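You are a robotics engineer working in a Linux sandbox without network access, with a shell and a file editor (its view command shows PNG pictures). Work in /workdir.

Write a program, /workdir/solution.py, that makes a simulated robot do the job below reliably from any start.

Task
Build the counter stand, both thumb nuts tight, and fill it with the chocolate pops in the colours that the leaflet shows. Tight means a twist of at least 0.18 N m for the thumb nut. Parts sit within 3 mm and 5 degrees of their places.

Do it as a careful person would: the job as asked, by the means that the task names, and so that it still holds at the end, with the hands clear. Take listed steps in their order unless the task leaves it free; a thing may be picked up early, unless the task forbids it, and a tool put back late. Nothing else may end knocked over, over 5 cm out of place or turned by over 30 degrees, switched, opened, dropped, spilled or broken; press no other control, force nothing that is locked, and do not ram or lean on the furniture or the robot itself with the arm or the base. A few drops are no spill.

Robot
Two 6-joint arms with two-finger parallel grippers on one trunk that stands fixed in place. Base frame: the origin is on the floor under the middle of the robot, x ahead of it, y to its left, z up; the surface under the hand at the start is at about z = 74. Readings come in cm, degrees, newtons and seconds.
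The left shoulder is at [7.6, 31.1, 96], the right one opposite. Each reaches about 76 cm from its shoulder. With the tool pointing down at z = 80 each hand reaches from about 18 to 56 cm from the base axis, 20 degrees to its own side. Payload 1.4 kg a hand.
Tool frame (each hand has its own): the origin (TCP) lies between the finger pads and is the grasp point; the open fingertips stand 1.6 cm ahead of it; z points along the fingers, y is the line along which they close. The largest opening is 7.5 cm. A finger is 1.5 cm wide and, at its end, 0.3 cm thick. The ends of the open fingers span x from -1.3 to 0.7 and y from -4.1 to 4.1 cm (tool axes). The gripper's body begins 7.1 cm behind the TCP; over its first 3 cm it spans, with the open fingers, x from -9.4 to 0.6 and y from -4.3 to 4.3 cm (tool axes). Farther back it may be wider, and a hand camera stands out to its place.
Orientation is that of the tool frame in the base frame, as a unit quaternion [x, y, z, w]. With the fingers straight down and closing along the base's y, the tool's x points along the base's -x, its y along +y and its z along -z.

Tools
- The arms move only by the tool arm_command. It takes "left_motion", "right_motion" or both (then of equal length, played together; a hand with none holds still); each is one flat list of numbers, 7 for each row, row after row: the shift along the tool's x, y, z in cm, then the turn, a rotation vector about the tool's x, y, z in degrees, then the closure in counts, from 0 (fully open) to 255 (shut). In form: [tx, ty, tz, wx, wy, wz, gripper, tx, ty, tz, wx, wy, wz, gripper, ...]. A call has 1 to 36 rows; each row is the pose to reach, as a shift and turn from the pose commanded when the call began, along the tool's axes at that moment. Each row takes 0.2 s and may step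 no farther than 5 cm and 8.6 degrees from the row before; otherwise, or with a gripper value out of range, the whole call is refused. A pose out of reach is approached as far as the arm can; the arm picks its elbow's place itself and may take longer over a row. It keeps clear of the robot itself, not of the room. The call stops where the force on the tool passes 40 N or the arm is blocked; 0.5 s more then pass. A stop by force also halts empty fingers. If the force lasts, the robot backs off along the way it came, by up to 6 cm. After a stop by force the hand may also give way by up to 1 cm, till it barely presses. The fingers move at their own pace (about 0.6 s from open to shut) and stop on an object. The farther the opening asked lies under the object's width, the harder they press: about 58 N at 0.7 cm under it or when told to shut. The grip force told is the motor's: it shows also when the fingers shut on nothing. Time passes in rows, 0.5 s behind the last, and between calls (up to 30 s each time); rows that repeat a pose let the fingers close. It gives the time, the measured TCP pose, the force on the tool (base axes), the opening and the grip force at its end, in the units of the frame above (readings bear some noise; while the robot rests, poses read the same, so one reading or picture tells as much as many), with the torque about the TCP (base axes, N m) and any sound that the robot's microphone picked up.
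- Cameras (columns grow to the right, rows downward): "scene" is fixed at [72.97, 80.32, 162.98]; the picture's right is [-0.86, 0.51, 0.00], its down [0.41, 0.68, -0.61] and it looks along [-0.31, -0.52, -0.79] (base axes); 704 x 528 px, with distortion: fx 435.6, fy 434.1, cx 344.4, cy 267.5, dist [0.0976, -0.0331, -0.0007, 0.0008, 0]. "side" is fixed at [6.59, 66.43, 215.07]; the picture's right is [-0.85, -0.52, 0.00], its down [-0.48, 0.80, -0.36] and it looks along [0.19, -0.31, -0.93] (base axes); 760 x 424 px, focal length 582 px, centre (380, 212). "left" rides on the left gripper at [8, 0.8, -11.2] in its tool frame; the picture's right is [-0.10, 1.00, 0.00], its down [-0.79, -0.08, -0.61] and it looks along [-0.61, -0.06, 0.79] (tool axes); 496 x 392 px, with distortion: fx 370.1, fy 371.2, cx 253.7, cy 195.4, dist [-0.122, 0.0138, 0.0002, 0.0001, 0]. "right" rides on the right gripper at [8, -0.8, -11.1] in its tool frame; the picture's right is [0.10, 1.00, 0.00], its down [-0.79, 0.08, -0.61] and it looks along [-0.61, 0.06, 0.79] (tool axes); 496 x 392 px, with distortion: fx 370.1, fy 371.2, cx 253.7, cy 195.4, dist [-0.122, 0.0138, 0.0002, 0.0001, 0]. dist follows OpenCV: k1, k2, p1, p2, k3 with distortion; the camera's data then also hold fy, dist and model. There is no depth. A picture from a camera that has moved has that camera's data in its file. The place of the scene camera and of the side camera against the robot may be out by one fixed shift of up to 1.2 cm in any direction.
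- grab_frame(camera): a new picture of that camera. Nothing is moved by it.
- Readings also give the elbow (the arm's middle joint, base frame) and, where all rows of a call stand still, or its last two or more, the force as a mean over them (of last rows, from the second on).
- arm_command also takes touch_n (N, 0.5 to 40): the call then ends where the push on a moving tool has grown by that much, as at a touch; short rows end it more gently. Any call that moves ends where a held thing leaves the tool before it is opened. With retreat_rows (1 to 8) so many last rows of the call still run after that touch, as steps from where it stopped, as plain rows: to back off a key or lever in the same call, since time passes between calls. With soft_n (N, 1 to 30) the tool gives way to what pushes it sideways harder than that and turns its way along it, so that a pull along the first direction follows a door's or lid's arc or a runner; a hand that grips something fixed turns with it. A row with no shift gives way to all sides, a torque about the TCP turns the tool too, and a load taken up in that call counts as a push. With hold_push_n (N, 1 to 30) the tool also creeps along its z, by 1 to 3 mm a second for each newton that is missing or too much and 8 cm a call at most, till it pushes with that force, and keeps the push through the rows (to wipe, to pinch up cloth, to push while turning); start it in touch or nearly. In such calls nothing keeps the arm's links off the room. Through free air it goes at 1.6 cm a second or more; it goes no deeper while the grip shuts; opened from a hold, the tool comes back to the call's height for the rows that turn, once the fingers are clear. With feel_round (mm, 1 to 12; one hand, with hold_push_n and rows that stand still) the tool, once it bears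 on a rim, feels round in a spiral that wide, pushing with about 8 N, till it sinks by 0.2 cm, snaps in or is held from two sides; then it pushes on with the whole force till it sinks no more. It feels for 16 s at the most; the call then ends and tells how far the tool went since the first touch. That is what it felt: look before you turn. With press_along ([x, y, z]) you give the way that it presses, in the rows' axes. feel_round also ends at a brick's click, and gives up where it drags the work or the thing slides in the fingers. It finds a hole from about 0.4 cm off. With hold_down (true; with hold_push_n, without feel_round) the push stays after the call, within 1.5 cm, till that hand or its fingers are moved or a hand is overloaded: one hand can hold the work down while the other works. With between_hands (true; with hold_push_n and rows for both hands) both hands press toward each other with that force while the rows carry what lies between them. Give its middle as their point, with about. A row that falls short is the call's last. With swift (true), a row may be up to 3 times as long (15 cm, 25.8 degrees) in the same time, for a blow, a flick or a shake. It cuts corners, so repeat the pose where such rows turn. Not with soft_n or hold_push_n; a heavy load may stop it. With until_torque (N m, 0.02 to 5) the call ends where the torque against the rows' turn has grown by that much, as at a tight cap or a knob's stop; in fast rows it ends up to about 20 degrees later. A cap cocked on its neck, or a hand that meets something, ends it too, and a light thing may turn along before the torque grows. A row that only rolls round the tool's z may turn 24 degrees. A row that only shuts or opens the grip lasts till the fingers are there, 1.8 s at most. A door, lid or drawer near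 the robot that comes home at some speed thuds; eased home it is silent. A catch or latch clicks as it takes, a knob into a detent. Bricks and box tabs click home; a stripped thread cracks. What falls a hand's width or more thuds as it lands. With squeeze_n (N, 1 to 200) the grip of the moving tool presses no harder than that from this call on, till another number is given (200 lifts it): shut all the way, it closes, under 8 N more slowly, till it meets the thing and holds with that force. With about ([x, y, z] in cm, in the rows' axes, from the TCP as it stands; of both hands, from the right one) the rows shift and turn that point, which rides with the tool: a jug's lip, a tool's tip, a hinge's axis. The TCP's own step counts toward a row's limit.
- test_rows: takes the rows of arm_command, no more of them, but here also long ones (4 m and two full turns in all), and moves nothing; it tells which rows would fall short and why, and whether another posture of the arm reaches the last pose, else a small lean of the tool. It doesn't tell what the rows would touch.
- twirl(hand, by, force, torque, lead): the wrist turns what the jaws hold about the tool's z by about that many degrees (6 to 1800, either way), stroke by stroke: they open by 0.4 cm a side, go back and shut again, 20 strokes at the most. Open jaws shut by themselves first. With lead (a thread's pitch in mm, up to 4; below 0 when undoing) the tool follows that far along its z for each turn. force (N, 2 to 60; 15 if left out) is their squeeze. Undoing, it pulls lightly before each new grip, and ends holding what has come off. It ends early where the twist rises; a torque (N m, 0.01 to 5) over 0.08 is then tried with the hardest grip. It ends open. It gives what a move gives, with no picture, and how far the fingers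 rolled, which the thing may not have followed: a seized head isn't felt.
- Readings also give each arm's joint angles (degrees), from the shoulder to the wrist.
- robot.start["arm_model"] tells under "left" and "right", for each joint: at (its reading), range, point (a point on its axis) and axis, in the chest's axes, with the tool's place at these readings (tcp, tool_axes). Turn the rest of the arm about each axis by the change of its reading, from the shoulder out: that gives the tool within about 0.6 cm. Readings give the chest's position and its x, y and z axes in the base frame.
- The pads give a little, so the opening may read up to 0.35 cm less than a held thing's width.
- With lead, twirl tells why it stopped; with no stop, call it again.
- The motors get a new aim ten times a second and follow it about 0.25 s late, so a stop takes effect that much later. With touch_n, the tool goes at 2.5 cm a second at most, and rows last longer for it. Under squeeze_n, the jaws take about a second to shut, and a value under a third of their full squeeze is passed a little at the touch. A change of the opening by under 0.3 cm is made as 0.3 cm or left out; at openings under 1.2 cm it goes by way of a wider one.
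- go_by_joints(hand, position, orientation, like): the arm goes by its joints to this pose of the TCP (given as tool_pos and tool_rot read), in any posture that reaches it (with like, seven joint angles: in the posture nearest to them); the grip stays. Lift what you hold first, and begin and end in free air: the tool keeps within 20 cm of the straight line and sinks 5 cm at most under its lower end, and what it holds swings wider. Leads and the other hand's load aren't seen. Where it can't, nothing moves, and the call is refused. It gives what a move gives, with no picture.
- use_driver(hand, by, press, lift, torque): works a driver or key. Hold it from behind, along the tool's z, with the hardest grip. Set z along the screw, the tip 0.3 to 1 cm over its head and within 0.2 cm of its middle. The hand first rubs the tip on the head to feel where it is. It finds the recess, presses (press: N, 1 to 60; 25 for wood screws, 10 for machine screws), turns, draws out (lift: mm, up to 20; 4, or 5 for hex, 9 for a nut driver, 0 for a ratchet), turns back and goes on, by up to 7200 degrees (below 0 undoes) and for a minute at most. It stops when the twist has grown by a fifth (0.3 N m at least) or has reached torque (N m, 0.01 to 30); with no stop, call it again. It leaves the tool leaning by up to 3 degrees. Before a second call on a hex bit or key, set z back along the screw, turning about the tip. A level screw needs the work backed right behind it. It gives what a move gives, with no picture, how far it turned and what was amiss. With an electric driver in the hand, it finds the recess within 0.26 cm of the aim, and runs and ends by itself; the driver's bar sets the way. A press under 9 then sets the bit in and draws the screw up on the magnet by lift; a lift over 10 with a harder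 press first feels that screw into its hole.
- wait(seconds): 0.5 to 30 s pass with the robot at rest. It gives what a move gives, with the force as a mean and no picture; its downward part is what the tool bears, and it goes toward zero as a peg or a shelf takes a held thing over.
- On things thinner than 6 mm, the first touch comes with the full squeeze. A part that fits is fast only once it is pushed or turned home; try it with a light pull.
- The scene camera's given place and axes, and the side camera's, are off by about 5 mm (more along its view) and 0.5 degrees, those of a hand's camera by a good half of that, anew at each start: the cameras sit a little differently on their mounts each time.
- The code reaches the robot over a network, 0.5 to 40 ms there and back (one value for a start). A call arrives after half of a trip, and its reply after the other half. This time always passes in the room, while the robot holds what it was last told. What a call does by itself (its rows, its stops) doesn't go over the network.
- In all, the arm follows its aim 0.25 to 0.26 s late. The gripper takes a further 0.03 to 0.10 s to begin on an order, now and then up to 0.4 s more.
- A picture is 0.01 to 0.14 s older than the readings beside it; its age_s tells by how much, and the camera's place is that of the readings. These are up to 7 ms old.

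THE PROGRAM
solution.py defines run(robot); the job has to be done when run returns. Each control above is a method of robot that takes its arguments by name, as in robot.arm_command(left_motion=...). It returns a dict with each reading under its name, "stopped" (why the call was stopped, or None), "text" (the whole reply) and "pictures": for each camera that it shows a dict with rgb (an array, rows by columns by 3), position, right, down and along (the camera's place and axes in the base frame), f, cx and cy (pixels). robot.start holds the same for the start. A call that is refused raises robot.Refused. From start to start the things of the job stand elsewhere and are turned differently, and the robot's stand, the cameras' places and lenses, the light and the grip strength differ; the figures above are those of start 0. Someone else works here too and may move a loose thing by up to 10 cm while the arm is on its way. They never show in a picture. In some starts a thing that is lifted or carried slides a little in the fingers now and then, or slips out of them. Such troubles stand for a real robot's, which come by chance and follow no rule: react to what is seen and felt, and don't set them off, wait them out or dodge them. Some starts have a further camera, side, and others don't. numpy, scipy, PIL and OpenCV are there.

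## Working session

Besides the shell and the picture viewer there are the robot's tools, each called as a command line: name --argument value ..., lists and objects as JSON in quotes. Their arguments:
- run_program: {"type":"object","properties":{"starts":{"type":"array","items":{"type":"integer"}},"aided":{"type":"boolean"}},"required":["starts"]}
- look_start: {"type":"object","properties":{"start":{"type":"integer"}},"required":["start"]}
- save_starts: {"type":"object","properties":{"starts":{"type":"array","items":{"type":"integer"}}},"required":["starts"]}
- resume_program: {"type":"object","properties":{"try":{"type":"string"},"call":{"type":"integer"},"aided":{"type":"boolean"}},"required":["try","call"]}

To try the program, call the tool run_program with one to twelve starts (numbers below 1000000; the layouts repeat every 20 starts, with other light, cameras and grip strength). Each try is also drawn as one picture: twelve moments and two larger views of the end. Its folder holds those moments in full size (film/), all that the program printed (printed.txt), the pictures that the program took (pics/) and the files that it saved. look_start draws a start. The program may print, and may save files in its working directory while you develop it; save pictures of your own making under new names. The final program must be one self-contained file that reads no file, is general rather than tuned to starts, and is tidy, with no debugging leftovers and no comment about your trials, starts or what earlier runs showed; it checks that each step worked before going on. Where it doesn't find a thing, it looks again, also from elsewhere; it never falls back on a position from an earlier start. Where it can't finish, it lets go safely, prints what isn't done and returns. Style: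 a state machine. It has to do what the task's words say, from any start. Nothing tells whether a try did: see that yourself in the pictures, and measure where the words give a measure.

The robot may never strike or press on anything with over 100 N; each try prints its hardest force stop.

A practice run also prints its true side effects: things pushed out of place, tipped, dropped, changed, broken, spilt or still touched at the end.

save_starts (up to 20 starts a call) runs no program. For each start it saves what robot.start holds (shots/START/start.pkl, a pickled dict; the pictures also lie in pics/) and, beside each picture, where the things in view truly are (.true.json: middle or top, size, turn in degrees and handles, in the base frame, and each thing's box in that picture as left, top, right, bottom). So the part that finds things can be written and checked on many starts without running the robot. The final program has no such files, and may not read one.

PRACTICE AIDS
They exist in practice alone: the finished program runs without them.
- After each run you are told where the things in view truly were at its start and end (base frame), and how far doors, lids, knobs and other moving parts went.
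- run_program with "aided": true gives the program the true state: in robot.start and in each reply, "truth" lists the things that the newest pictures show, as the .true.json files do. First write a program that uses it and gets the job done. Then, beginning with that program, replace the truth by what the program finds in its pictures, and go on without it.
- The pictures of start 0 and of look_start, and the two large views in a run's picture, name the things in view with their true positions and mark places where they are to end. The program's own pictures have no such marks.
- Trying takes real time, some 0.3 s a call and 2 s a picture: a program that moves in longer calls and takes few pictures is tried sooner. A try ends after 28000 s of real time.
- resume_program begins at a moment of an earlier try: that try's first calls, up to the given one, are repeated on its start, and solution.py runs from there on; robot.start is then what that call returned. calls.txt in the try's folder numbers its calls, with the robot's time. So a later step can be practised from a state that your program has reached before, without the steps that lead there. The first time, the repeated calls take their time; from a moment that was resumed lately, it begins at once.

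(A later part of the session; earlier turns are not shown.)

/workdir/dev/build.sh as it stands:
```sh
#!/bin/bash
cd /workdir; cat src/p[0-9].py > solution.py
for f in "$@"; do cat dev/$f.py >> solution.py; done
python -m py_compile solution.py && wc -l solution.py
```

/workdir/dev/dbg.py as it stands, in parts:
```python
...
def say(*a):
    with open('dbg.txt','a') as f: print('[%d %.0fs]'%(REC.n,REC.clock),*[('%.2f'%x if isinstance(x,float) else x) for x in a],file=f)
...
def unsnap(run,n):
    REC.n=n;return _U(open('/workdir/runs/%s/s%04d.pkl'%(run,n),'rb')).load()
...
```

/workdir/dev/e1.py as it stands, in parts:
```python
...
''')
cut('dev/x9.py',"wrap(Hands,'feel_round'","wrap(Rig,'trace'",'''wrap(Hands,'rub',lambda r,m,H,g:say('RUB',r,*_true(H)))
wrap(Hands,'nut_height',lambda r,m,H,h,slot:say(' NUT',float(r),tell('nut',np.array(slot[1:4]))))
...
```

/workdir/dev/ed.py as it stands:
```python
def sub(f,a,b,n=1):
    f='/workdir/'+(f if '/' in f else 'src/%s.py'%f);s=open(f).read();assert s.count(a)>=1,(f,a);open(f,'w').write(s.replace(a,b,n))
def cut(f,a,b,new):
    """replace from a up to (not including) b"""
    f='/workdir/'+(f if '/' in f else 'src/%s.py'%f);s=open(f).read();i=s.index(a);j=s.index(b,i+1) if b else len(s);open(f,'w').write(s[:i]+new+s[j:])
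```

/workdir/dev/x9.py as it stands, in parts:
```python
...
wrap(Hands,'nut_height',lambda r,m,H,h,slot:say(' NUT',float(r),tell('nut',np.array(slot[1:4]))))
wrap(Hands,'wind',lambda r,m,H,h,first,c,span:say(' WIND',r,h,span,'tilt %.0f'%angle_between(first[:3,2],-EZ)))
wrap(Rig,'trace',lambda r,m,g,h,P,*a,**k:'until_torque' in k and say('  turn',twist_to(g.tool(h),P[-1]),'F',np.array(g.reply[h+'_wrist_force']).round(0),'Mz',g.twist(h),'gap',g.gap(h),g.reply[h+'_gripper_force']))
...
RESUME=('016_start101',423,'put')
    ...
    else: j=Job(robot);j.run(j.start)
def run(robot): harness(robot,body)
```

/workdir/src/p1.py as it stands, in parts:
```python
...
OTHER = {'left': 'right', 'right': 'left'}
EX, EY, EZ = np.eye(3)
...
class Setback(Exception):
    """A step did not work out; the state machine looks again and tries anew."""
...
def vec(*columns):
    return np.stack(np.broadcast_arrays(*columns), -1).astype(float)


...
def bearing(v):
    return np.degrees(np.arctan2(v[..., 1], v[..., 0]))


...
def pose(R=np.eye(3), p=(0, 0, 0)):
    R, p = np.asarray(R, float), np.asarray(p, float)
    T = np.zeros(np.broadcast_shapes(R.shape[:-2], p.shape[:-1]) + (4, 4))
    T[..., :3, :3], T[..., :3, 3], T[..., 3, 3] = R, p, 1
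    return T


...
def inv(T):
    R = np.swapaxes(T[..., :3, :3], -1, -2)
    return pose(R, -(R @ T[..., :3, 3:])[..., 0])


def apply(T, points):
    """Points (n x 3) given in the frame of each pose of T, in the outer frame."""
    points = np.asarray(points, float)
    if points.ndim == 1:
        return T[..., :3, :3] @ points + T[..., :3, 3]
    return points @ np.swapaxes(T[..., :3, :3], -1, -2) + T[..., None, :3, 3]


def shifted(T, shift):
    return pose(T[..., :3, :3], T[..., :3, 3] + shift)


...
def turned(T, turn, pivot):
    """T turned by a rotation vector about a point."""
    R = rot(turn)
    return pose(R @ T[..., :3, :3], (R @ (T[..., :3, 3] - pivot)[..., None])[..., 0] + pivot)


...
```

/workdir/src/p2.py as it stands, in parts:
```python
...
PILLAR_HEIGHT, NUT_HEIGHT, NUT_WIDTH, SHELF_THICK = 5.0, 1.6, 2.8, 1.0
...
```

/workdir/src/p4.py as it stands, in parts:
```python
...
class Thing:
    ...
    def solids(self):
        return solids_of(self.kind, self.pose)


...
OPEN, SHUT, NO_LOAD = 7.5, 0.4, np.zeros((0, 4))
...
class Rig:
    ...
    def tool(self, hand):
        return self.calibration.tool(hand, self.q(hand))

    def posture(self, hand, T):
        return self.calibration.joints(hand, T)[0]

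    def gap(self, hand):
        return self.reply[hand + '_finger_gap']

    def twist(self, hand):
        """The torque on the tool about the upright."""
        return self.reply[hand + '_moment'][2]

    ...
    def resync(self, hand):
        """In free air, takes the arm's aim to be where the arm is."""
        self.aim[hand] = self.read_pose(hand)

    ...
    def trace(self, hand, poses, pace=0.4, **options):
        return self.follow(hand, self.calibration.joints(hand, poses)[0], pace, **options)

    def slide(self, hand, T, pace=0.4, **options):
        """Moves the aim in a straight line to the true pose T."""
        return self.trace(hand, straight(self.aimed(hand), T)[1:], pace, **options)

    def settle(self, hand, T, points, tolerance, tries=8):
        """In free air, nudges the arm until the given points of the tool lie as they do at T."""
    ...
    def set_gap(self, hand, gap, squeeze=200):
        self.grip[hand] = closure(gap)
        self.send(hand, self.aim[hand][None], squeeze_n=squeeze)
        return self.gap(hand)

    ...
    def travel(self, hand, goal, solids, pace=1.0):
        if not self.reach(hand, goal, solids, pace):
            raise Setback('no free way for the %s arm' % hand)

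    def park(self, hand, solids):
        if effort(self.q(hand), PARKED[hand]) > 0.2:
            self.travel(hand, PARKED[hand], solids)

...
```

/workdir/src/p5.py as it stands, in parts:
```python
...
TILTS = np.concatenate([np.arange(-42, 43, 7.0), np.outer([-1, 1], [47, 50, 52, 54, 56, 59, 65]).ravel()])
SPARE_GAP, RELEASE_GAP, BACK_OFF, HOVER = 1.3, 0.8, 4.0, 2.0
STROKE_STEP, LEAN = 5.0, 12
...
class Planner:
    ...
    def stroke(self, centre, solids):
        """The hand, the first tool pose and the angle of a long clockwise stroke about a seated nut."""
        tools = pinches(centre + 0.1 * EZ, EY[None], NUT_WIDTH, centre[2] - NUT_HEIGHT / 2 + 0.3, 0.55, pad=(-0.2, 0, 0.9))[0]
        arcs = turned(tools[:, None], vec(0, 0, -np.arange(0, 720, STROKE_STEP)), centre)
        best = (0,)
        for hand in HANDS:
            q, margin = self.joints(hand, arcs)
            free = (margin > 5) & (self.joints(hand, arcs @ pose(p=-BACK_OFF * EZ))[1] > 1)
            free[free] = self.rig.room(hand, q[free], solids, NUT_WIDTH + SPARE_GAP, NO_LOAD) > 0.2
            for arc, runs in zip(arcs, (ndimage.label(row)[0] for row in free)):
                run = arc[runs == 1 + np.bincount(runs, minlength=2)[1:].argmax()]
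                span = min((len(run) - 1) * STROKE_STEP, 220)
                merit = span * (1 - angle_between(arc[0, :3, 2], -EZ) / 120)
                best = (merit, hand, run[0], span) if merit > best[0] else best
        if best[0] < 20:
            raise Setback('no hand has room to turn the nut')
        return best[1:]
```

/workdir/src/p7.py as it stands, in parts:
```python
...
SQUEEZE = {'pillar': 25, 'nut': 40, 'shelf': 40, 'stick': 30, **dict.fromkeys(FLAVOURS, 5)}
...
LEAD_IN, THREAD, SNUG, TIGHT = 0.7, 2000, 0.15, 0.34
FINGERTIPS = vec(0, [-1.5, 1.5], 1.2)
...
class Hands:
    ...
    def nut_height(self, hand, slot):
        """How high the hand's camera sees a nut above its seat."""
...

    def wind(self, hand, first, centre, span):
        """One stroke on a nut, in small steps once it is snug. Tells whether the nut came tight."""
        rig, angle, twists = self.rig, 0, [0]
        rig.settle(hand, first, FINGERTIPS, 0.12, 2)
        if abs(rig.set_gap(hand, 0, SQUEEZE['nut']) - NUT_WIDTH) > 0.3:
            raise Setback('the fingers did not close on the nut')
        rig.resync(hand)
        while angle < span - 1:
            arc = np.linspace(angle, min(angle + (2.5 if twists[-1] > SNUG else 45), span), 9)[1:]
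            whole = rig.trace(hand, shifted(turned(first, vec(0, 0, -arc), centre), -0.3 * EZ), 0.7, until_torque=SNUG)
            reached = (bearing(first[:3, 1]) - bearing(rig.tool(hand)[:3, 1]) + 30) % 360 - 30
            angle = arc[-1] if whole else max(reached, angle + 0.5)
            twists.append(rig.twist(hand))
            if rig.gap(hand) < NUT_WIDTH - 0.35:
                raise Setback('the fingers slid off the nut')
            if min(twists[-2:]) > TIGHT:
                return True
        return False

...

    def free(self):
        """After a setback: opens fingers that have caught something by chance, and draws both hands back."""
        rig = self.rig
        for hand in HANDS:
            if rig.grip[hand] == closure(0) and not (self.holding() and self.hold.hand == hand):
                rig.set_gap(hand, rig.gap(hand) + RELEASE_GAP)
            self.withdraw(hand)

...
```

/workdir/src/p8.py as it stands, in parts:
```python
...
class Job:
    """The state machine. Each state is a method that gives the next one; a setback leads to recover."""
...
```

```bash
cd /workdir/dev; cat > e2.py <<'E'
from ed import *
cut('p7','    def wind(','    def free(','''    def wind(self, hand, first, centre, span, press):
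        """One stroke on a nut, in small steps once it is snug. Tells whether the nut came tight."""
        rig, angle, twists = self.rig, 0, [0]
        rig.settle(hand, first, FINGERTIPS, 0.15, 2)
        if abs(rig.set_gap(hand, 0, SQUEEZE['nut']) - NUT_WIDTH) > 0.3:
            raise Setback('the fingers did not close on the nut')
        while angle < span - 1 and min(twists[-2:]) < TIGHT:
            arc = np.linspace(angle, min(angle + (2.5 if twists[-1] > SNUG else 75), span), 15)[1:]
            whole = rig.trace(hand, shifted(turned(first, vec(0, 0, -arc), centre), -press * EZ), 0.8, until_torque=SNUG)
            reached = (bearing(first[:3, 1]) - bearing(rig.tool(hand)[:3, 1]) + 30) % 360 - 30
            angle = arc[-1] if whole else max(reached, angle + 0.5)
            twists.append(rig.twist(hand))
            if rig.gap(hand) < NUT_WIDTH - 0.35:
                raise Setback('the fingers slid off the nut')
        rig.slide(hand, shifted(rig.tool(hand), 0.3 * EZ))
        rig.set_gap(hand, NUT_WIDTH + STROKE_GAP)
        return min(twists[-2:]) >= TIGHT

    def screw(self, slot):
        """Runs a nut down its rod, stroke by stroke, until it is tight."""
        rig, scene, seat = self.rig, self.scene, np.array(slot[1:4])
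        hand, first, span = self.planner.stroke(apply(scene.stand, seat), scene.solids(but=slot))
        first, height = inv(scene.stand) @ first, LEAD_IN
        rig.park(OTHER[hand], scene.solids())
        rig.set_gap(hand, NUT_WIDTH + STROKE_GAP)
        rig.travel(hand, rig.posture(hand, scene.stand @ first @ pose(p=-BACK_OFF * EZ)), scene.solids(), 0.8)
        self.nut_height(hand, slot)
        rig.resync(hand)
        rig.slide(hand, scene.stand @ shifted(first, (height + 0.3) * EZ), 0.3)
        for _ in range(int(1.7 * THREAD / span) + 1):
            height = np.clip((height - LEAD_IN * span / THREAD + self.nut_height(hand, slot)) / 2, 0, LEAD_IN)
            start = shifted(first, height * EZ)
            if self.wind(hand, scene.stand @ start, apply(scene.stand, seat), span, 0.4 * height):
                break
            back = shifted(turned(start, vec(0, 0, np.linspace(-span, 0, 45)[1:]), seat), 0.3 * EZ)
            if not rig.trace(hand, scene.stand @ back, 1.0, until_torque=0.25):
                raise Setback('the open fingers caught on something')
        else:
            raise Setback('the nut does not come tight')
        rig.slide(hand, rig.tool(hand) @ pose(p=-3.4 * EZ), 0.3)
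        if self.nut_height(hand, slot) > 0.35:
            raise Setback('the nut is stuck above the shelf')

''')
sub('p5','SPARE_GAP, RELEASE_GAP, BACK_OFF, HOVER = 1.3, 0.8, 4.0, 2.0','SPARE_GAP, STROKE_GAP, RELEASE_GAP, BACK_OFF, HOVER = 1.3, 1.1, 0.8, 4.0, 2.0')
sub('p5','centre[2] - NUT_HEIGHT / 2 + 0.3, 0.55','centre[2] - NUT_HEIGHT / 2 + 0.45, 0.7')
sub('p5','solids, NUT_WIDTH + SPARE_GAP, NO_LOAD)','solids, NUT_WIDTH + STROKE_GAP, NO_LOAD)')
sub('dev/x9.py',"lambda r,m,H,h,first,c,span:say(' WIND'","lambda r,m,H,h,first,c,span,p:say(' WIND'")
cut('dev/x9.py','RESUME=','def run(','''RESUME=None
MODE='pops'
def body(robot):
    if RESUME: j=unsnap(*RESUME[:2]);j.rig.reply=robot.start;j.run(getattr(j,RESUME[2]))
    else:
        j=Job(robot)
        if MODE=='pops':
            f=Job.survey
            def survey(j):
                r=f(j);j.slots=[s for s in j.slots if s.x<0];return r
            Job.survey=survey
        j.run(j.start)
''')
E
python e2.py; ./build.sh dbg x9; cat ../src/p2.py
```

```text
2316 solution.py

# -------------------------------------------------------------------------------------- shapes

# A convex piece of a thing: the hull of its corners, grown by a radius; the colour of the piece;
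# the colour against which its outline counts (None: any other); the spacing of outline samples.
Piece = namedtuple('Piece', 'corners radius colour ground spacing')


def box_corners(half_x, half_y, low, high, inset=0.0):
    return grid([inset - half_x, half_x - inset], [inset - half_y, half_y - inset], [low + inset, high - inset])


def tube_corners(x, y, radius, low, high):
    rim = heading(np.arange(0, 360, 15)) * radius * 1.005
    return np.vstack([rim + [x, y, low], rim + [x, y, high]])


# The stand's frame: origin on the table under its middle, x from the front sockets to the rods.
BASE_TOP, SOCKET, ROD_TOP = 2.2, 1.8, 9.4
PILLAR_HEIGHT, NUT_HEIGHT, NUT_WIDTH, SHELF_THICK = 5.0, 1.6, 2.8, 1.0
SHELF_TOP = BASE_TOP + PILLAR_HEIGHT + SHELF_THICK
ROW_X, ROD_Y = 4.2, 12.5
BASE_ROW, SHELF_ROW = 5.4 * np.arange(2, -3, -1), 5.4 * np.arange(1.5, -2, -1)
BALL, STICK, STICK_RADIUS = 1.5, 7.4, 0.22

BASE_SHAPE = [Piece(box_corners(7, 15, 0.13, BASE_TOP, 0.18), 0.18, 'wood', 'table', 0.5)] + [
    Piece(tube_corners(-ROW_X, y, 0.7, BASE_TOP, BASE_TOP + SOCKET), 0, 'brass', 'plain', 0.3) for y in BASE_ROW]
THREADS = {y: Piece(tube_corners(ROW_X, y, 0.37, 8.26, 9.35), 0, 'steel', 'plain', 0.13) for y in (ROD_Y, -ROD_Y)}
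SHELF_SHAPE = [Piece(box_corners(2, 14.8, -SHELF_THICK / 2, SHELF_THICK / 2, 0.1), 0.1, 'wood', 'table', 0.5)] + [
    Piece(tube_corners(0, y, 0.7, SHELF_THICK / 2, SHELF_THICK / 2 + SOCKET), 0, 'brass', 'plain', 0.3)
    for y in SHELF_ROW]

# The leaflet's frame: origin under the middle of its lower edge, x away from the reader.
PAGE = pose(rot(30 * EY))
DIAGRAM, DIAGRAM_SCALE = PAGE @ along([0, -15.5, 6.6], -EX, EZ), 0.307
DIAGRAM_SHAPE = [Piece(DIAGRAM_SCALE * box_corners(7, 15, -0.02, 0.02), 0, 'ink', 'paper', 0.15)]
FLAVOURS = ('milk', 'white', 'ruby')
ROUND = {'pillar': (1.2, PILLAR_HEIGHT / 2), 'nut': (NUT_WIDTH / 2, NUT_HEIGHT / 2)}

# A pop's frame has its origin in the ball and z pointing from the stick's tip to the ball.
SHAPES = {
    'shelf': SHELF_SHAPE,
    'pillar': [Piece(tube_corners(0, 0, 1.2, -PILLAR_HEIGHT / 2, PILLAR_HEIGHT / 2), 0, 'brown', None, 0.25)],
    'nut': [Piece(tube_corners(0, 0, 1.25, 0.15 - NUT_HEIGHT / 2, NUT_HEIGHT / 2 - 0.15), 0.15, 'metal', None, 0.15)],
    'block': [Piece(box_corners(4.8, 12.5, 0, 2.6), 0, 'paper', 'table', 0.7)],
    'leaflet': [Piece(apply(PAGE, box_corners(0.02, 21, 0, 29.7)), 0, 'paper', 'table', 0.7)],
    **{flavour: [Piece(np.zeros((1, 3)), BALL, flavour, None, 0.2),
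                 Piece(vec(0, 0, [-BALL - 0.5, STICK_RADIUS - STICK]), STICK_RADIUS, 'stick', None, 0.2)]
       for flavour in FLAVOURS}}


def placed(shape, T):
    return [piece._replace(corners=apply(T, piece.corners)) for piece in shape]


def lying(angle):
    """The direction from the ball to the tip of a pop that lies on the table with this heading."""
    drop = (BALL - STICK_RADIUS) / STICK
    return heading(angle) * np.sqrt(1 - drop ** 2) - drop * EZ


def finger_corners(side, gap):
    """A finger as three convex pieces, from its tip backward, in the tool's frame."""
    cuts = [(1.6, -0.57, 0.67, 0.28), (-1.4, -2.84, 0.78, 0.72), (-3.0, -4.1, 0.7, 1.3),
            (-5.4, -10.3, 0.7, 2.4), (-7.1, -10.3, 0.7, 2.4)]
    rings = [grid([back, front], [side * gap / 2, side * (gap / 2 + thick)], [z]) for z, back, front, thick in cuts]
    return [np.vstack(rings[:2]), np.vstack(rings[1:3]), np.vstack(rings[2:])]


FINGERTIP_SHAPE = [Piece(finger_corners(side, 7.62)[0], 0, 'dark', None, 0.15) for side in (1, -1)]


def outline(piece, T, eye):
    """Points on the outline of a piece as seen from the eye, and the outward normals there."""
    corners = apply(T, piece.corners)
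    view = along(eye, corners.mean(0) - eye)
    local = apply(inv(view), corners)
    if len(corners) == 1:
        count = int(2 * np.pi * piece.radius / piece.spacing)
        lean = min(piece.radius / local[0, 2], 0.9)
        normals = (heading(np.arange(count) * 360 / count) * np.sqrt(1 - lean ** 2) - lean * EZ) @ view[:3, :3].T
        return corners + piece.radius * normals, normals
    seen = 100 * local[:, :2] / np.maximum(local[:, 2:], 1)
    a = corners[cv2.convexHull(seen.astype(np.float32), returnPoints=False)[:, 0]]
    b = np.roll(a, -1, 0)
    counts = np.maximum(norm(b - a) // piece.spacing, 1).astype(int)
    side = np.repeat(np.arange(len(a)), counts)
    share = (np.arange(len(side)) - np.repeat(np.cumsum(counts) - counts, counts) + 0.5) / counts[side]
    normals = unit(np.cross(b - eye, a - eye))[side]
    return a[side] + (b - a)[side] * share[:, None] + piece.radius * normals, normals


# ------------------------------------------------------------------------------------ pictures

def above(x, limit, width):
    return 0.5 + 0.5 * np.tanh((x - limit) / (2 * width))


def below(x, limit, width):
    return above(-x, -limit, width)


# How much a pixel looks like each material, from its redness, blueness and brightness: the logs
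# of red over green, of blue over green and of the mean, each less that of the green table.
COLOURS = {
    'table': lambda r, b, v: below(r, .12, .02) * above(b, -.2, .04) * below(b, .12, .03) * above(v, -.85, .08),
    'wood': lambda r, b, v: above(r, .27, .03) * below(b, -.08, .03) * above(b, -.55, .06) * above(v, -.9, .1),
    'brass': lambda r, b, v: below(b, -.55, .06) * above(r, .1, .04),
    'metal': lambda r, b, v: below(b, -.42, .05) * above(r, .1, .04),
    'brown': lambda r, b, v: above(r, .3, .03) * below(b, .02, .02) * above(b, -.42, .04) * below(v, -.22, .07),
    'milk': lambda r, b, v: above(r, .27, .02) * above(b + .75 * r, .13, .015) * below(b, .04, .015),
    'ruby': lambda r, b, v: above(r, .3, .03) * above(b, .06, .015),
    'white': lambda r, b, v: above(r, .115, .015) * below(r, .3, .015) * above(b, -.13, .02) * below(b, .055, .01)
    * above(v, -.6, .1),
    'pale': lambda r, b, v: above(r, .1, .02) * below(r, .29, .02) * above(b, -.02, .02) * above(v, -.4, .08),
    'stick': lambda r, b, v: above(r, .09, .02) * below(r, .3, .02) * above(b, -.04, .02) * below(b, .16, .015)
    * above(v, -.7, .08),
    'steel': lambda r, b, v: above(r, .11, .015) * below(r, .28, .02) * above(b, .03, .015) * below(b, .17, .015),
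    'dark': lambda r, b, v: above(r, .08, .03) * below(r, .33, .03) * above(b, -.08, .03) * below(v, -.35, .08),
}
COLOURS['paper'] = lambda *c: np.maximum(COLOURS['white'](*c), COLOURS['pale'](*c))
COLOURS['gleam'] = lambda r, b, v: above(r, .22, .03) * below(b, -.05, .03)
COLOURS['ink'] = lambda r, b, v: above(r, .3, .03) * below(b, -.1, .03)
COLOURS['plain'] = lambda *c: COLOURS['wood'](*c) + COLOURS['table'](*c)


def tones(rgb, blur=0.7):
    logs = np.log(cv2.GaussianBlur(rgb.astype(np.float32), (0, 0), blur) + 6)
    return np.dstack([logs[..., 0] - logs[..., 1], logs[..., 2] - logs[..., 1], logs.mean(-1)])


def sample(image, uv, outside=0):
    """The image at the given pixel places, of any shape."""
    places = np.asarray(uv, np.float32).reshape(-1, 2)
    padded = np.resize(places, (len(places) // 1024 + 1, 1024, 2))
    values = cv2.remap(image, padded, None, cv2.INTER_LINEAR, borderValue=outside)
    return values.reshape((-1,) + image.shape[2:])[:len(places)].reshape(uv.shape[:-1] + image.shape[2:])


class Lens:
    """The optics of a hand camera and the table's colour as it shows it."""

    def __init__(self, data):
        self.focal = np.array([data['f'], data.get('fy', data['f'])])
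        self.centre = np.array([data['cx'], data['cy']])
        self.distortion = np.array(data.get('dist', np.zeros(5)), float)
        self.size = np.array(data['rgb'].shape[1::-1])
        self.table_tones = []

    def project(self, local):
        n = np.clip(local[..., :2] / np.maximum(local[..., 2:], 0.5), -1.3, 1.3)
        x, y, r = n[..., 0], n[..., 1], (n * n).sum(-1)
        k1, k2, p1, p2, k3 = self.distortion
        skew = vec(2 * p1 * x * y + p2 * (r + 2 * x * x), p1 * (r + 2 * y * y) + 2 * p2 * x * y)
        return (n * (1 + r * (k1 + r * (k2 + r * k3)))[..., None] + skew) * self.focal + self.centre

    def rays(self, uv):
        n = (np.asarray(uv, float) - self.centre) / self.focal
        for _ in range(6):
            n = n + (uv - self.project(vec(n[..., 0], n[..., 1], 1))) / self.focal
        return unit(vec(n[..., 0], n[..., 1], 1))

    def learn_table(self, rgb):
        red, blue, value = np.moveaxis(tones(rgb, 1.5)[::3, ::3], -1, 0)
        green = (red < -0.08) & (red > -0.6) & (blue > -0.45) & (blue < 0.15) & (value > 4.1)
        if green.mean() > 0.08 and len(self.table_tones) < 15:
            self.table_tones.append([np.median(c[green]) for c in (red, blue, value)])

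    @property
    def table(self):
        return np.median(self.table_tones or [[-0.2, -0.1, 4.8]], 0).astype(np.float32)


@lru_cache(maxsize=32)
def open_view(lens, hand, gap):
    """The pixels that a hand's own gripper leaves free."""
    free = np.ones(lens.size[::-1], np.uint8)
    rail = grid([-9.4, 0.6], [-4.5, 4.5], [-10.1, -6.6])
    for corners in finger_corners(1, gap) + finger_corners(-1, gap) + [rail]:
        uv = lens.project(apply(inv(camera_mount(hand)), corners))
        cv2.fillConvexPoly(free, cv2.convexHull(uv.astype(np.int32)), 0)
    return cv2.erode(free, np.ones((15, 15), np.uint8), borderValue=1).astype(np.float32)


class Picture:
    """A picture of a hand camera, with the camera's pose and the doubt about that pose."""

    def __init__(self, rgb, lens, hand, q, gap, camera, doubt):
        self.rgb, self.lens, self.hand, self.q, self.gap = rgb, lens, hand, q, gap
        self.camera, self.doubt, self.maps = camera, doubt, {}
        self.free = open_view(lens, hand, round(gap, 1))
        self.blockers, self.on_stand = np.zeros((0, 4)), None

    @property
    def eye(self):
        return self.camera[:3, 3]

    @cached_property
    def tones(self):
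        return tones(self.rgb) - self.lens.table

    @cached_property
    def clear(self):
        """The pixels that are covered neither by the own gripper nor by the other arm."""
        width, height = self.lens.size
        uv = vec(np.arange(2, width, 4), np.arange(2, height, 4)[:, None])
        covered = hidden(self.eye, self.eye + 28 * self.rays(uv), self.blockers).astype(np.float32)
        return self.free * (cv2.resize(covered, (int(width), int(height))) < 0.1)

    def colour(self, name):
        if name not in self.maps:
            self.maps[name] = COLOURS[name](*np.moveaxis(self.tones, -1, 0)).astype(np.float32)
        return self.maps[name]

    def apart_from(self, things):
        """The free pixels, less those that the things cover."""
        free = self.free.copy()
        for piece, T in [(piece, thing.pose) for thing in things for piece in SHAPES[thing.kind]]:
            rim = outline(piece._replace(radius=piece.radius + 0.15), T, self.eye)[0]
            if ((rim - self.eye) @ self.camera[:3, 2]).min() > 1:
                cv2.fillConvexPoly(free, cv2.convexHull(self.project(rim).astype(np.int32)), 0)
        return free

    def project(self, points):
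        return self.lens.project((points - self.eye) @ self.camera[:3, :3])

    def rays(self, uv):
        return self.lens.rays(uv) @ self.camera[:3, :3].T

    def at_height(self, uv, z):
        rays = self.rays(uv)
        return self.eye + rays * ((z - self.eye[2]) / np.minimum(rays[..., 2], -1e-3))[..., None]

    def sees(self, points):
        """Which points lie in the picture, neither behind the own gripper nor behind the other arm."""
        ahead = (points - self.eye) @ self.camera[:3, 2] > 3
        return ahead & (sample(self.free, self.project(points)) > 0.9) & ~hidden(self.eye, points, self.blockers)


def hidden(eye, points, spheres):
    """Which lines of sight from the eye to the points pass through one of the spheres."""
    ray = (points - eye)[..., None, :]
    centres = spheres[:, :3] - np.asarray(eye)[..., None, :]
    share = (centres * ray).sum(-1) / (ray * ray).sum(-1)
    return ((share > 0) & (share < 1) & (norm(centres - share[..., None] * ray) < spheres[:, 3])).any(-1)


# ----------------------------------------------------------------------------- outline fitting

Edges = namedtuple('Edges', 'points normals scale offset found piece')
Fit = namedtuple('Fit', 'pose doubt support')
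EDGE_NOISE, EDGE_BIAS = 0.6, 0.6


def in_hull(polygon, uv, margin):
    """Which pixel places lie in the hull of the polygon's corners, grown by a margin."""
    a = cv2.convexHull(polygon.astype(np.float32))[:, 0]
    sides = unit(np.roll(a, -1, 0) - a)
    return (((uv[:, None] - a) * sides[:, ::-1] * [1, -1]).sum(-1) < margin).all(1)


def find_edges(picture, shape, T, reach, vote=False):
    """For each visible outline point of a shape, how many pixels outward its edge is seen.

    With vote, the points first agree on one shift of the whole outline.
    """
    steps = np.arange(-reach - 3, reach + 3.01, 0.5)
    inner = np.arange(6, len(steps) - 6)
    rims, rows = [outline(piece, T, picture.eye) for piece in shape], []
    for index, (piece, (points, normals)) in enumerate(zip(shape, rims)):
        shown = picture.sees(points)
        for other, rim in zip(shape, rims):
            if other is not piece and other.ground == piece.ground == 'table':
                shown &= ~in_hull(picture.project(rim[0]), picture.project(points), 3)
        points, normals = points[shown], normals[shown]
        uv = picture.project(points)
        ahead = (picture.project(points + 0.02 * normals) - uv) / 0.02
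        line = uv[:, None] + unit(ahead)[:, None] * steps[:, None]
        inside = sample(picture.colour(piece.colour), line)
        if piece.colour == 'metal':
            face = normals @ T[:3, 2] * np.sign((picture.eye - T[:3, 3]) @ T[:3, 2]) > 0.15
            inside[face] = sample(picture.colour('gleam'), line)[face]
        ground = sample(picture.colour(piece.ground), line) if piece.ground else 1 - 0.8 * inside
        rgb = 60 * inside[..., None] * np.ones(3) if piece.colour == 'steel' else sample(picture.rgb, line).astype(float)
        match = (inside[:, inner - 3] + inside[:, inner - 4]) * (ground[:, inner + 3] + ground[:, inner + 4]) / 4
        if not piece.ground and piece.colour != 'dark':
            match *= 1 - sample(picture.colour('dark'), line)[:, inner + 6]
        contrast = norm(rgb[:, inner + 2] - rgb[:, inner - 2])
        rows.append((points, normals, ahead, rgb, match, contrast, np.full(len(points), index)))
    points, normals, ahead, rgb, match, contrast, piece = (np.concatenate(column) for column in zip(*rows))
    score = match * contrast / (contrast + 30)
    each, expected, width = np.arange(len(points)), np.zeros(len(points)), 2.0 * reach
    if vote and len(points):
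        shifts = grid(*[np.arange(-reach, reach + 1)] * 2)
        offsets = shifts[norm(shifts) <= reach] @ unit(ahead).T
        votes = ndimage.maximum_filter1d(score, 5, axis=1)[each, np.rint(2 * (offsets + reach)).astype(int)]
        expected, width = offsets[np.argmax(votes.sum(1) * (1 - 0.2 * np.mean(offsets ** 2, 1) / reach ** 2))], 4.0
    best = np.argmax(score * np.exp(-((steps[inner] - expected[:, None]) / width) ** 2), 1)
    window = rgb[each[:, None], inner[best, None] + np.arange(-4, 5)]
    step = window[:, 0] - window[:, -1]
    share = np.einsum('nkc,nc->nk', window[:, 1:-1] - window[:, -1:], step) / ((step ** 2).sum(1)[:, None] + 1e-6)
    offset = steps[inner[best]] + 0.5 * np.clip(share, -0.2, 1.2).sum(1) - 1.5
    found = (match[each, best] > 0.2) & (contrast[each, best] > 9)
    return Edges(points, normals, norm(ahead), offset, found, piece)


def edge_slopes(edges, origin):
    """Pixels by which each edge moves outward per unit of a twist of the thing about origin."""
    turn = np.radians(np.cross(edges.points - origin, edges.normals))
    return np.hstack([turn, edges.normals]) * edges.scale[:, None]


def edge_equations(edges, slopes, slack, tolerance, guess):
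    """Normal equations for the first six unknowns; the others, with covariance slack, drop out."""
    J = np.hstack([slopes, edges.piece[:, None] == 0, edges.piece[:, None] > 0])
    prior = np.zeros((J.shape[1],) * 2)
    prior[6:-2, 6:-2], prior[-2:, -2:] = np.linalg.inv(slack), np.eye(2) / EDGE_BIAS ** 2
    rest, miss = np.zeros(J.shape[1] - 6), edges.offset - J[:, :6] @ guess
    for soft in (2 * tolerance, tolerance, tolerance):
        weight = edges.found / (1 + ((miss - J[:, 6:] @ rest) / soft) ** 2) / EDGE_NOISE ** 2
        H, g = J.T @ (J * weight[:, None]) + prior, J.T @ (weight * edges.offset)
        rest = np.linalg.solve(H[6:, 6:], g[6:] - H[6:, :6] @ guess)
    gain = H[:6, 6:] @ np.linalg.inv(H[6:, 6:])
    agree = edges.found & (np.abs(miss - J[:, 6:] @ rest) < 1.2)
    return H[:6, :6] - gain @ H[6:, :6], g[:6] - gain @ g[6:], agree


def narrowing(reach):
    return [int(np.ceil(max(reach * share, 3))) for share in (1, 0.6, 0.3, 0.15, 0)]


def fit_thing(pictures, shape, T, doubt, reach=8):
    """The pose of a shape, near T with the covariance doubt, that best explains the pictures.

    The support holds, per picture and piece, the numbers of agreeing and of visible outline points.
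    """
    start, prior = T, np.linalg.inv(doubt)
    for round_, pixels in enumerate(narrowing(reach)):
        found = [find_edges(p, shape, T, pixels, vote=round_ == 0) for p in pictures]
        slopes = [np.hstack([edge_slopes(e, T[:3, 3]), edge_slopes(e, p.eye)]) for e, p in zip(found, pictures)]
        step = np.zeros(6)
        for tolerance in (pixels, pixels / 2, pixels / 4):
            parts = [edge_equations(e, J, p.doubt, tolerance, step) for e, J, p in zip(found, slopes, pictures)]
            H = prior + sum(part[0] for part in parts)
            step = np.linalg.solve(H, prior @ twist_to(T, start) + sum(part[1] for part in parts))
        T = twisted(T, step)
    support = [[np.bincount(e.piece, part[2], len(shape)), np.bincount(e.piece, minlength=len(shape))]
               for e, part in zip(found, parts)]
    return Fit(T, np.linalg.inv(H), np.array(support, float).transpose(0, 2, 1))


def fit_camera(picture, shape, T, reach):
    """Moves a picture's camera so that a shape at T fits it.

    Gives the pose that the edges alone ask for, its information matrix and the agreement of each edge.
    """
    start, prior = picture.camera, np.linalg.inv(picture.doubt)
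    for round_, pixels in enumerate(narrowing(reach)):
        edges = find_edges(picture, shape, T, pixels, vote=round_ == 0)
        step = np.zeros(6)
        for tolerance in (pixels, pixels / 2, pixels / 4):
            H, g, agree = edge_equations(edges, -edge_slopes(edges, picture.eye), np.zeros((0, 0)), tolerance, step)
            step = np.linalg.solve(H + prior, g + prior @ twist_to(picture.camera, start))
        last, picture.camera = picture.camera, twisted(picture.camera, step)
    picture.doubt = np.linalg.inv(H + prior)
    loose = np.linalg.inv(spread([3] * 3, [1.5] * 3))
    return twisted(last, np.linalg.solve(H + loose, g + loose @ step)), H, agree
```

run_program --starts '[121,122,123,124,125,127]' --aided true

```text
start 121: the program ran to its end; ended at 2043 s after 1248 calls; force stops 0; side effects: none; picture: runs/018_start121/film.png
truly, at the start (base frame, cm): stand base middle [48.9, 12.3, 78.7], turned -87.0 degrees; stand shelf middle [34.6, 11.4, 76.6], turned -92.0 degrees; wooden pillar middle [63.1, 26.2, 76.5], turned 59.0 degrees; wooden pillar middle [43.1, -32.2, 76.5], turned 123.0 degrees; milk chocolate pop middle [31.3, 43.5, 74.9], turned -176.0 degrees; white chocolate pop middle [56.8, -11.0, 74.9], turned 146.0 degrees; ruby chocolate pop middle [33.7, -29.8, 74.9], turned -129.0 degrees; milk chocolate pop middle [58.7, 54.9, 74.9], turned -31.0 degrees; white chocolate pop middle [34.9, 31.8, 74.9], turned -109.0 degrees; ruby chocolate pop middle [35.8, -12.4, 74.9], turned 76.0 degrees; milk chocolate pop middle [61.1, 35.0, 74.9], turned -80.0 degrees; white chocolate pop middle [63.3, 13.1, 74.9], turned -41.0 degrees; ruby chocolate pop middle [63.3, -1.4, 74.9], turned -70.0 degrees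; thumb nut middle [41.1, 54.9, 74.8], turned -143.0 degrees; thumb nut middle [45.4, -9.3, 74.8], turned 123.0 degrees; drying block middle [46.5, -22.5, 75.3], turned -90.0 degrees
truly, at the end (base frame, cm): stand base middle [48.9, 12.3, 78.7], turned -87.0 degrees; stand shelf middle [34.6, 11.4, 76.6], turned -92.0 degrees; wooden pillar middle [63.1, 26.2, 76.5], turned 59.0 degrees; wooden pillar middle [43.1, -32.2, 76.5], turned 123.0 degrees; milk chocolate pop middle [31.3, 43.5, 74.9], turned -176.0 degrees; white chocolate pop middle [56.8, -11.0, 74.9], turned 146.0 degrees; ruby chocolate pop middle [44.5, 12.1, 80.7], turned 140.0 degrees; milk chocolate pop middle [54.4, 9.9, 77.0], turned 7.0 degrees; white chocolate pop middle [44.1, 17.3, 80.6], turned -15.0 degrees; ruby chocolate pop middle [35.8, -12.4, 74.9], turned 76.0 degrees; milk chocolate pop middle [61.1, 35.0, 74.9], turned -80.0 degrees; white chocolate pop middle [45.0, 1.1, 80.6], turned -21.0 degrees; ruby chocolate pop middle [63.3, -1.4, 74.9], turned -70.0 degrees; thumb nut middle [41.1, 54.9, 74.8], turned -143.0 degrees; thumb nut middle [45.4, -9.3, 74.8], turned 123.0 degrees; drying block middle [46.5, 42.5, 75.3], turned -90.0 degrees
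pick: the milk is not where it was
pick: the milk is not where it was
pick: the milk is not where it was
pick: the milk is not where it was
pick: the milk is not where it was
pick: the milk is not where it was
pick: the white is not where it was
pick: the white is not where it was
pick: the white is not where it was
pick: the milk is not where it was
put: the milk left the hand
pick: the milk is not where it was
pick: the milk is not where it was
pick: the milk is not where it was
pick: the milk is not where it was
Not done: milk at y = -5 cm, milk at y = +11 cm

start 122: the program ran to its end; ended at 1314 s after 877 calls; force stops 0; side effects: none; picture: runs/018_start122/film.png
truly, at the start (base frame, cm): stand base middle [50.8, 20.6, 78.7], turned -90.0 degrees; stand shelf middle [34.4, 15.0, 76.6], turned -92.0 degrees; wooden pillar middle [61.3, 7.0, 76.5], turned -102.0 degrees; wooden pillar middle [51.3, -22.5, 76.5], turned -75.0 degrees; milk chocolate pop middle [64.5, 28.7, 75.4], turned -63.0 degrees; white chocolate pop middle [36.7, -5.0, 74.9], turned 118.0 degrees; ruby chocolate pop middle [36.5, -26.0, 74.9], turned -94.0 degrees; milk chocolate pop middle [62.0, 40.9, 74.9], turned -99.0 degrees; white chocolate pop middle [32.4, 45.4, 74.9], turned 72.0 degrees; ruby chocolate pop middle [53.2, -5.0, 75.0], turned 42.0 degrees; milk chocolate pop middle [56.7, 47.3, 74.9], turned -101.0 degrees; white chocolate pop middle [48.5, 42.1, 74.9], turned -85.0 degrees; ruby chocolate pop middle [32.7, -19.2, 74.9], turned -137.0 degrees; thumb nut middle [75.4, 45.5, 74.8], turned 127.0 degrees; thumb nut middle [57.3, -3.6, 74.8], turned 40.0 degrees; drying block middle [46.5, -12.5, 75.3], turned -90.0 degrees
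truly, at the end (base frame, cm): stand base middle [50.7, 20.6, 78.7], turned -90.0 degrees; stand shelf middle [34.3, 15.0, 76.6], turned -92.0 degrees; wooden pillar middle [61.3, 7.0, 76.5], turned -102.0 degrees; wooden pillar middle [51.3, -22.5, 76.5], turned -75.0 degrees; milk chocolate pop middle [46.4, 14.9, 80.7], turned 152.0 degrees; white chocolate pop middle [36.7, -5.0, 74.9], turned 118.0 degrees; ruby chocolate pop middle [36.5, -26.0, 74.9], turned -94.0 degrees; milk chocolate pop middle [62.0, 40.9, 74.9], turned -99.0 degrees; white chocolate pop middle [46.8, 25.9, 80.7], turned 25.0 degrees; ruby chocolate pop middle [53.2, -5.0, 75.0], turned 42.0 degrees; milk chocolate pop middle [56.7, 47.3, 74.9], turned -101.0 degrees; white chocolate pop middle [37.6, 25.5, 75.9], turned -9.0 degrees; ruby chocolate pop middle [46.8, 20.5, 80.7], turned 0.0 degrees; thumb nut middle [75.4, 45.5, 74.8], turned 127.0 degrees; thumb nut middle [57.3, -3.6, 74.8], turned 40.0 degrees; shelf rest middle [34.4, 15.0, 74.6], turned -92.0 degrees
set_down: the milk is not seen in the hand
set_down: the milk is not seen in the hand
set_down: the milk is not seen in the hand
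set_down: the milk is not seen in the hand
set_down: the milk is not where it was
pick: the white is not where it was
pick: the milk is not where it was
pick: the milk is not where it was
pick: the milk is not where it was
pick: the milk is not where it was
pick: the milk is not where it was
put: the white does not sit in its place
pick: the milk is not where it was
Traceback (most recent call last):
  File "solution.py", line 2247, in harness
    try: body(REC)
         ~~~~^^^^^
  File "solution.py", line 2315, in body
    j.run(j.start)
    ~~~~~^^^^^^^^^
  File "solution.py", line 2043, in run
    state = state()
  File "solution.py", line 2109, in choose
    if thing in scene.loose and self.plan_relay(thing, [s for s in self.slots if s.kind == thing.kind][-1]):
                                                       ~~~~~~~~~~~~~~~~~~~~~~~~~~~~~~~~~~~~~~~~~~~~~~~^^^^
IndexError: list index out of range

start 123: the program ran to its end; ended at 2601 s after 1487 calls; force stops 0; side effects: none; picture: runs/018_start123/film.png
truly, at the start (base frame, cm): stand base middle [42.5, 28.5, 78.7], turned -91.0 degrees; stand shelf middle [27.7, 27.9, 76.6], turned 90.0 degrees; wooden pillar middle [59.8, 46.5, 76.5], turned -28.0 degrees; wooden pillar middle [36.2, -20.0, 76.5], turned -98.0 degrees; milk chocolate pop middle [37.3, 49.6, 74.9], turned 52.0 degrees; white chocolate pop middle [31.5, 6.7, 74.9], turned -90.0 degrees; ruby chocolate pop middle [47.7, -14.8, 74.9], turned -96.0 degrees; milk chocolate pop middle [56.8, 35.4, 74.9], turned 76.0 degrees; white chocolate pop middle [33.0, 78.0, 74.9], turned -144.0 degrees; ruby chocolate pop middle [62.8, 6.2, 74.9], turned -84.0 degrees; milk chocolate pop middle [45.9, 76.6, 74.9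], turned -72.0 degrees; white chocolate pop middle [59.3, 57.5, 74.9], turned 94.0 degrees; ruby chocolate pop middle [55.3, 25.4, 74.9], turned -160.0 degrees; thumb nut middle [56.4, 70.7, 74.8], turned 176.0 degrees; thumb nut middle [40.2, 9.4, 74.8], turned 96.0 degrees; drying block middle [43.5, -4.7, 75.3], turned -86.0 degrees
truly, at the end (base frame, cm): stand base middle [42.5, 28.5, 78.7], turned -91.0 degrees; stand shelf middle [27.7, 27.9, 76.6], turned 90.0 degrees; wooden pillar middle [59.8, 46.5, 76.5], turned -28.0 degrees; wooden pillar middle [36.2, -20.0, 76.5], turned -98.0 degrees; milk chocolate pop middle [37.3, 49.6, 74.9], turned 52.0 degrees; white chocolate pop middle [38.3, 17.5, 80.7], turned -176.0 degrees; ruby chocolate pop middle [47.7, -14.8, 74.9], turned -96.0 degrees; milk chocolate pop middle [56.8, 35.4, 74.9], turned 76.0 degrees; white chocolate pop middle [41.3, 34.6, 77.1], turned 11.0 degrees; ruby chocolate pop middle [38.4, 28.9, 80.6], turned 6.0 degrees; milk chocolate pop middle [45.9, 76.6, 74.9], turned -72.0 degrees; white chocolate pop middle [59.3, 57.5, 74.9], turned 94.0 degrees; ruby chocolate pop middle [55.3, 25.4, 74.9], turned -160.0 degrees; thumb nut middle [56.4, 70.7, 74.8], turned 176.0 degrees; thumb nut middle [40.2, 9.4, 74.8], turned 96.0 degrees; shelf rest middle [29.6, 27.6, 74.6], turned -85.0 degrees
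pick: the milk is not where it was
pick: the milk is not where it was
pick: the milk is not where it was
pick: the milk is not where it was
pick: the milk is not where it was
pick: the milk is not where it was
pick: the milk is not where it was
pick: the milk is not where it was
pick: the milk is not where it was
pick: the milk is not where it was
pick: the milk is not where it was
pick: the milk is not where it was
pick: the white is not where it was
pick: the white is not where it was
pick: the white is not where it was
pick: the white is not where it was
put: the white is not seen in the hand
put: the white does not sit in its place
pick: the ruby is not where it was
Not done: milk at y = +11 cm, milk at y = -5 cm, white at y = +5 cm

start 124: the program ran to its end; ended at 1761 s after 1055 calls; force stops 0; side effects: none; picture: runs/018_start124/film.png
truly, at the start (base frame, cm): stand base middle [44.0, 10.0, 78.7], turned -90.0 degrees; stand shelf middle [31.5, 6.8, 76.6], turned -92.0 degrees; wooden pillar middle [62.1, 9.4, 76.5], turned 128.0 degrees; wooden pillar middle [60.8, -4.7, 76.5], turned 40.0 degrees; milk chocolate pop middle [41.5, 32.7, 74.9], turned 114.0 degrees; white chocolate pop middle [52.1, -32.4, 74.9], turned -60.0 degrees; ruby chocolate pop middle [55.4, 3.5, 74.9], turned -177.0 degrees; milk chocolate pop middle [42.5, 41.4, 76.5], turned 177.0 degrees; white chocolate pop middle [28.8, 35.5, 74.9], turned 99.0 degrees; ruby chocolate pop middle [49.5, -12.2, 74.9], turned -149.0 degrees; milk chocolate pop middle [29.2, 28.5, 74.9], turned -142.0 degrees; white chocolate pop middle [59.2, 20.0, 74.9], turned 155.0 degrees; ruby chocolate pop middle [35.0, -12.1, 74.9], turned 83.0 degrees; thumb nut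 middle [53.9, 28.8, 74.8], turned -28.0 degrees; thumb nut middle [39.2, -38.1, 74.8], turned -151.0 degrees; drying block middle [41.7, -25.3, 75.3], turned -94.0 degrees
truly, at the end (base frame, cm): stand base middle [44.0, 10.0, 78.7], turned -90.0 degrees; stand shelf middle [31.5, 6.8, 76.6], turned -92.0 degrees; wooden pillar middle [62.1, 9.4, 76.5], turned 128.0 degrees; wooden pillar middle [60.8, -4.7, 76.5], turned 40.0 degrees; milk chocolate pop middle [46.1, 61.7, 74.9], turned -130.0 degrees; white chocolate pop middle [37.2, -6.2, 74.9], turned -119.0 degrees; ruby chocolate pop middle [39.5, 9.8, 80.6], turned -21.0 degrees; milk chocolate pop middle [40.1, 4.4, 80.7], turned 55.0 degrees; white chocolate pop middle [39.5, 15.4, 80.6], turned 109.0 degrees; ruby chocolate pop middle [49.5, -12.2, 74.9], turned -149.0 degrees; milk chocolate pop middle [34.9, 30.9, 74.9], turned 33.0 degrees; white chocolate pop middle [39.7, -0.4, 80.6], turned 131.0 degrees; ruby chocolate pop middle [35.0, -12.1, 74.9], turned 83.0 degrees; thumb nut middle [53.9, 28.8, 74.8], turned -28.0 degrees; thumb nut middle [39.2, -38.1, 74.8], turned -151.0 degrees; drying block middle [47.1, 47.0, 75.3], turned -103.0 degrees
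pick: the white is not where it was
pick: the white is not where it was
set_down: the white is not where it was
put: the white does not sit in its place
pick: the white is not seen in the hand
put: the white is not seen in the hand
put: the milk does not sit in its place
put: the milk is not seen in the hand
pick: the milk is not where it was
pick: the milk is not where it was
pick: the milk is not where it was
pick: the milk is not where it was
Not done: milk at y = +11 cm

start 125: the program ran to its end; ended at 198 s after 105 calls; force stops 0; side effects: none; picture: runs/018_start125/film.png
truly, at the start (base frame, cm): stand base middle [44.0, 40.0, 78.7], turned -90.0 degrees; stand shelf middle [28.5, 28.2, 76.4], turned -89.0 degrees; wooden pillar middle [56.1, 41.0, 76.5], turned 168.0 degrees; wooden pillar middle [54.0, 28.3, 76.5], turned 164.0 degrees; milk chocolate pop middle [58.4, 55.9, 74.9], turned -69.0 degrees; white chocolate pop middle [26.6, 9.2, 74.9], turned 10.0 degrees; ruby chocolate pop middle [29.9, -2.6, 74.9], turned 138.0 degrees; milk chocolate pop middle [35.7, 61.3, 74.9], turned -62.0 degrees; white chocolate pop middle [26.1, 75.5, 74.9], turned 160.0 degrees; ruby chocolate pop middle [45.9, -7.7, 74.9], turned 36.0 degrees; milk chocolate pop middle [26.4, 64.8, 74.9], turned -22.0 degrees; white chocolate pop middle [30.9, 86.6, 74.9], turned 93.0 degrees; ruby chocolate pop middle [59.2, 25.3, 74.9], turned -2.0 degrees; thumb nut middle [46.7, 86.2, 74.8], turned 7.0 degrees; thumb nut middle [40.8, 16.2, 74.8], turned 82.0 degrees; drying block middle [41.5, 7.5, 75.3], turned -90.0 degrees
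truly, at the end (base frame, cm): stand base middle [44.0, 40.0, 78.7], turned -90.0 degrees; stand shelf middle [28.5, 28.2, 76.4], turned -89.0 degrees; wooden pillar middle [56.1, 41.0, 76.5], turned 168.0 degrees; wooden pillar middle [54.0, 28.3, 76.5], turned 164.0 degrees; milk chocolate pop middle [58.4, 55.9, 74.9], turned -69.0 degrees; white chocolate pop middle [26.6, 9.2, 74.9], turned 10.0 degrees; ruby chocolate pop middle [29.9, -2.6, 74.9], turned 138.0 degrees; milk chocolate pop middle [35.7, 61.3, 74.9], turned -62.0 degrees; white chocolate pop middle [26.1, 75.5, 74.9], turned 160.0 degrees; ruby chocolate pop middle [45.9, -7.7, 74.9], turned 36.0 degrees; milk chocolate pop middle [26.4, 64.8, 74.9], turned -22.0 degrees; white chocolate pop middle [30.9, 86.6, 74.9], turned 93.0 degrees; ruby chocolate pop middle [59.2, 25.3, 74.9], turned -2.0 degrees; thumb nut middle [46.7, 86.2, 74.8], turned 7.0 degrees; thumb nut middle [40.8, 16.2, 74.8], turned 82.0 degrees; leaflet middle [77.2, 47.9, 87.3], turned -87.0 degrees
Traceback (most recent call last):
  File "solution.py", line 2247, in harness
    try: body(REC)
         ~~~~^^^^^
  File "solution.py", line 2315, in body
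    j.run(j.start)
    ~~~~~^^^^^^^^^
  File "solution.py", line 2043, in run
    state = state()
  File "solution.py", line 2109, in choose
    if thing in scene.loose and self.plan_relay(thing, [s for s in self.slots if s.kind == thing.kind][-1]):
                                                       ~~~~~~~~~~~~~~~~~~~~~~~~~~~~~~~~~~~~~~~~~~~~~~~^^^^
IndexError: list index out of range

start 127: the program ran to its end; ended at 1540 s after 985 calls; force stops 0; side effects: none; picture: runs/018_start127/film.png
truly, at the start (base frame, cm): stand base middle [43.7, 7.7, 78.7], turned -88.0 degrees; stand shelf middle [30.8, 11.5, 76.6], turned -93.0 degrees; wooden pillar middle [49.4, 56.2, 76.5], turned -159.0 degrees; wooden pillar middle [32.1, -12.0, 76.5], turned 125.0 degrees; milk chocolate pop middle [38.8, 53.1, 74.9], turned -24.0 degrees; white chocolate pop middle [25.4, -31.7, 74.7], turned 43.0 degrees; ruby chocolate pop middle [60.1, -5.0, 74.9], turned 28.0 degrees; milk chocolate pop middle [44.4, 33.5, 74.9], turned -108.0 degrees; white chocolate pop middle [58.8, 47.5, 74.9], turned -58.0 degrees; ruby chocolate pop middle [40.9, -32.7, 74.9], turned -11.0 degrees; milk chocolate pop middle [55.6, 38.0, 74.9], turned -30.0 degrees; white chocolate pop middle [60.5, 18.6, 74.9], turned 57.0 degrees; ruby chocolate pop middle [45.8, -12.3, 74.9], turned -96.0 degrees; thumb nut middle [57.9, 8.8, 74.8], turned 33.0 degrees; thumb nut middle [46.3, -38.5, 74.8], turned -90.0 degrees; drying block middle [41.5, 42.5, 75.3], turned -90.0 degrees
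truly, at the end (base frame, cm): stand base middle [43.7, 7.7, 78.7], turned -88.0 degrees; stand shelf middle [30.8, 11.5, 76.6], turned -93.0 degrees; wooden pillar middle [49.4, 56.2, 76.5], turned -159.0 degrees; wooden pillar middle [32.1, -12.0, 76.5], turned 125.0 degrees; milk chocolate pop middle [38.8, 53.1, 74.9], turned -24.0 degrees; white chocolate pop middle [39.9, -2.9, 80.7], turned 163.0 degrees; ruby chocolate pop middle [60.1, -5.0, 74.9], turned 28.0 degrees; milk chocolate pop middle [44.4, 33.5, 74.9], turned -108.0 degrees; white chocolate pop middle [39.3, 13.3, 80.6], turned -79.0 degrees; ruby chocolate pop middle [40.9, -32.7, 74.9], turned -11.0 degrees; milk chocolate pop middle [62.7, 38.5, 74.9], turned -39.0 degrees; white chocolate pop middle [60.5, 18.6, 74.9], turned 57.0 degrees; ruby chocolate pop middle [39.6, 7.6, 80.7], turned -28.0 degrees; thumb nut middle [57.9, 8.8, 74.8], turned 33.0 degrees; thumb nut middle [46.3, -38.5, 74.8], turned -90.0 degrees; drying block middle [41.5, 42.5, 75.3], turned -90.0 degrees
pick: the milk is not where it was
pick: the milk is not where it was
pick: the milk is not where it was
pick: the milk is not where it was
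pick: the milk is not where it was
pick: the milk is not where it was
pick: the milk is not where it was
put: the milk is not seen in the hand
pick: the milk is not where it was
pick: the milk is not where it was
pick: the milk is not where it was
pick: the milk is not where it was
Not done: milk at y = -5 cm, milk at y = +11 cm
```

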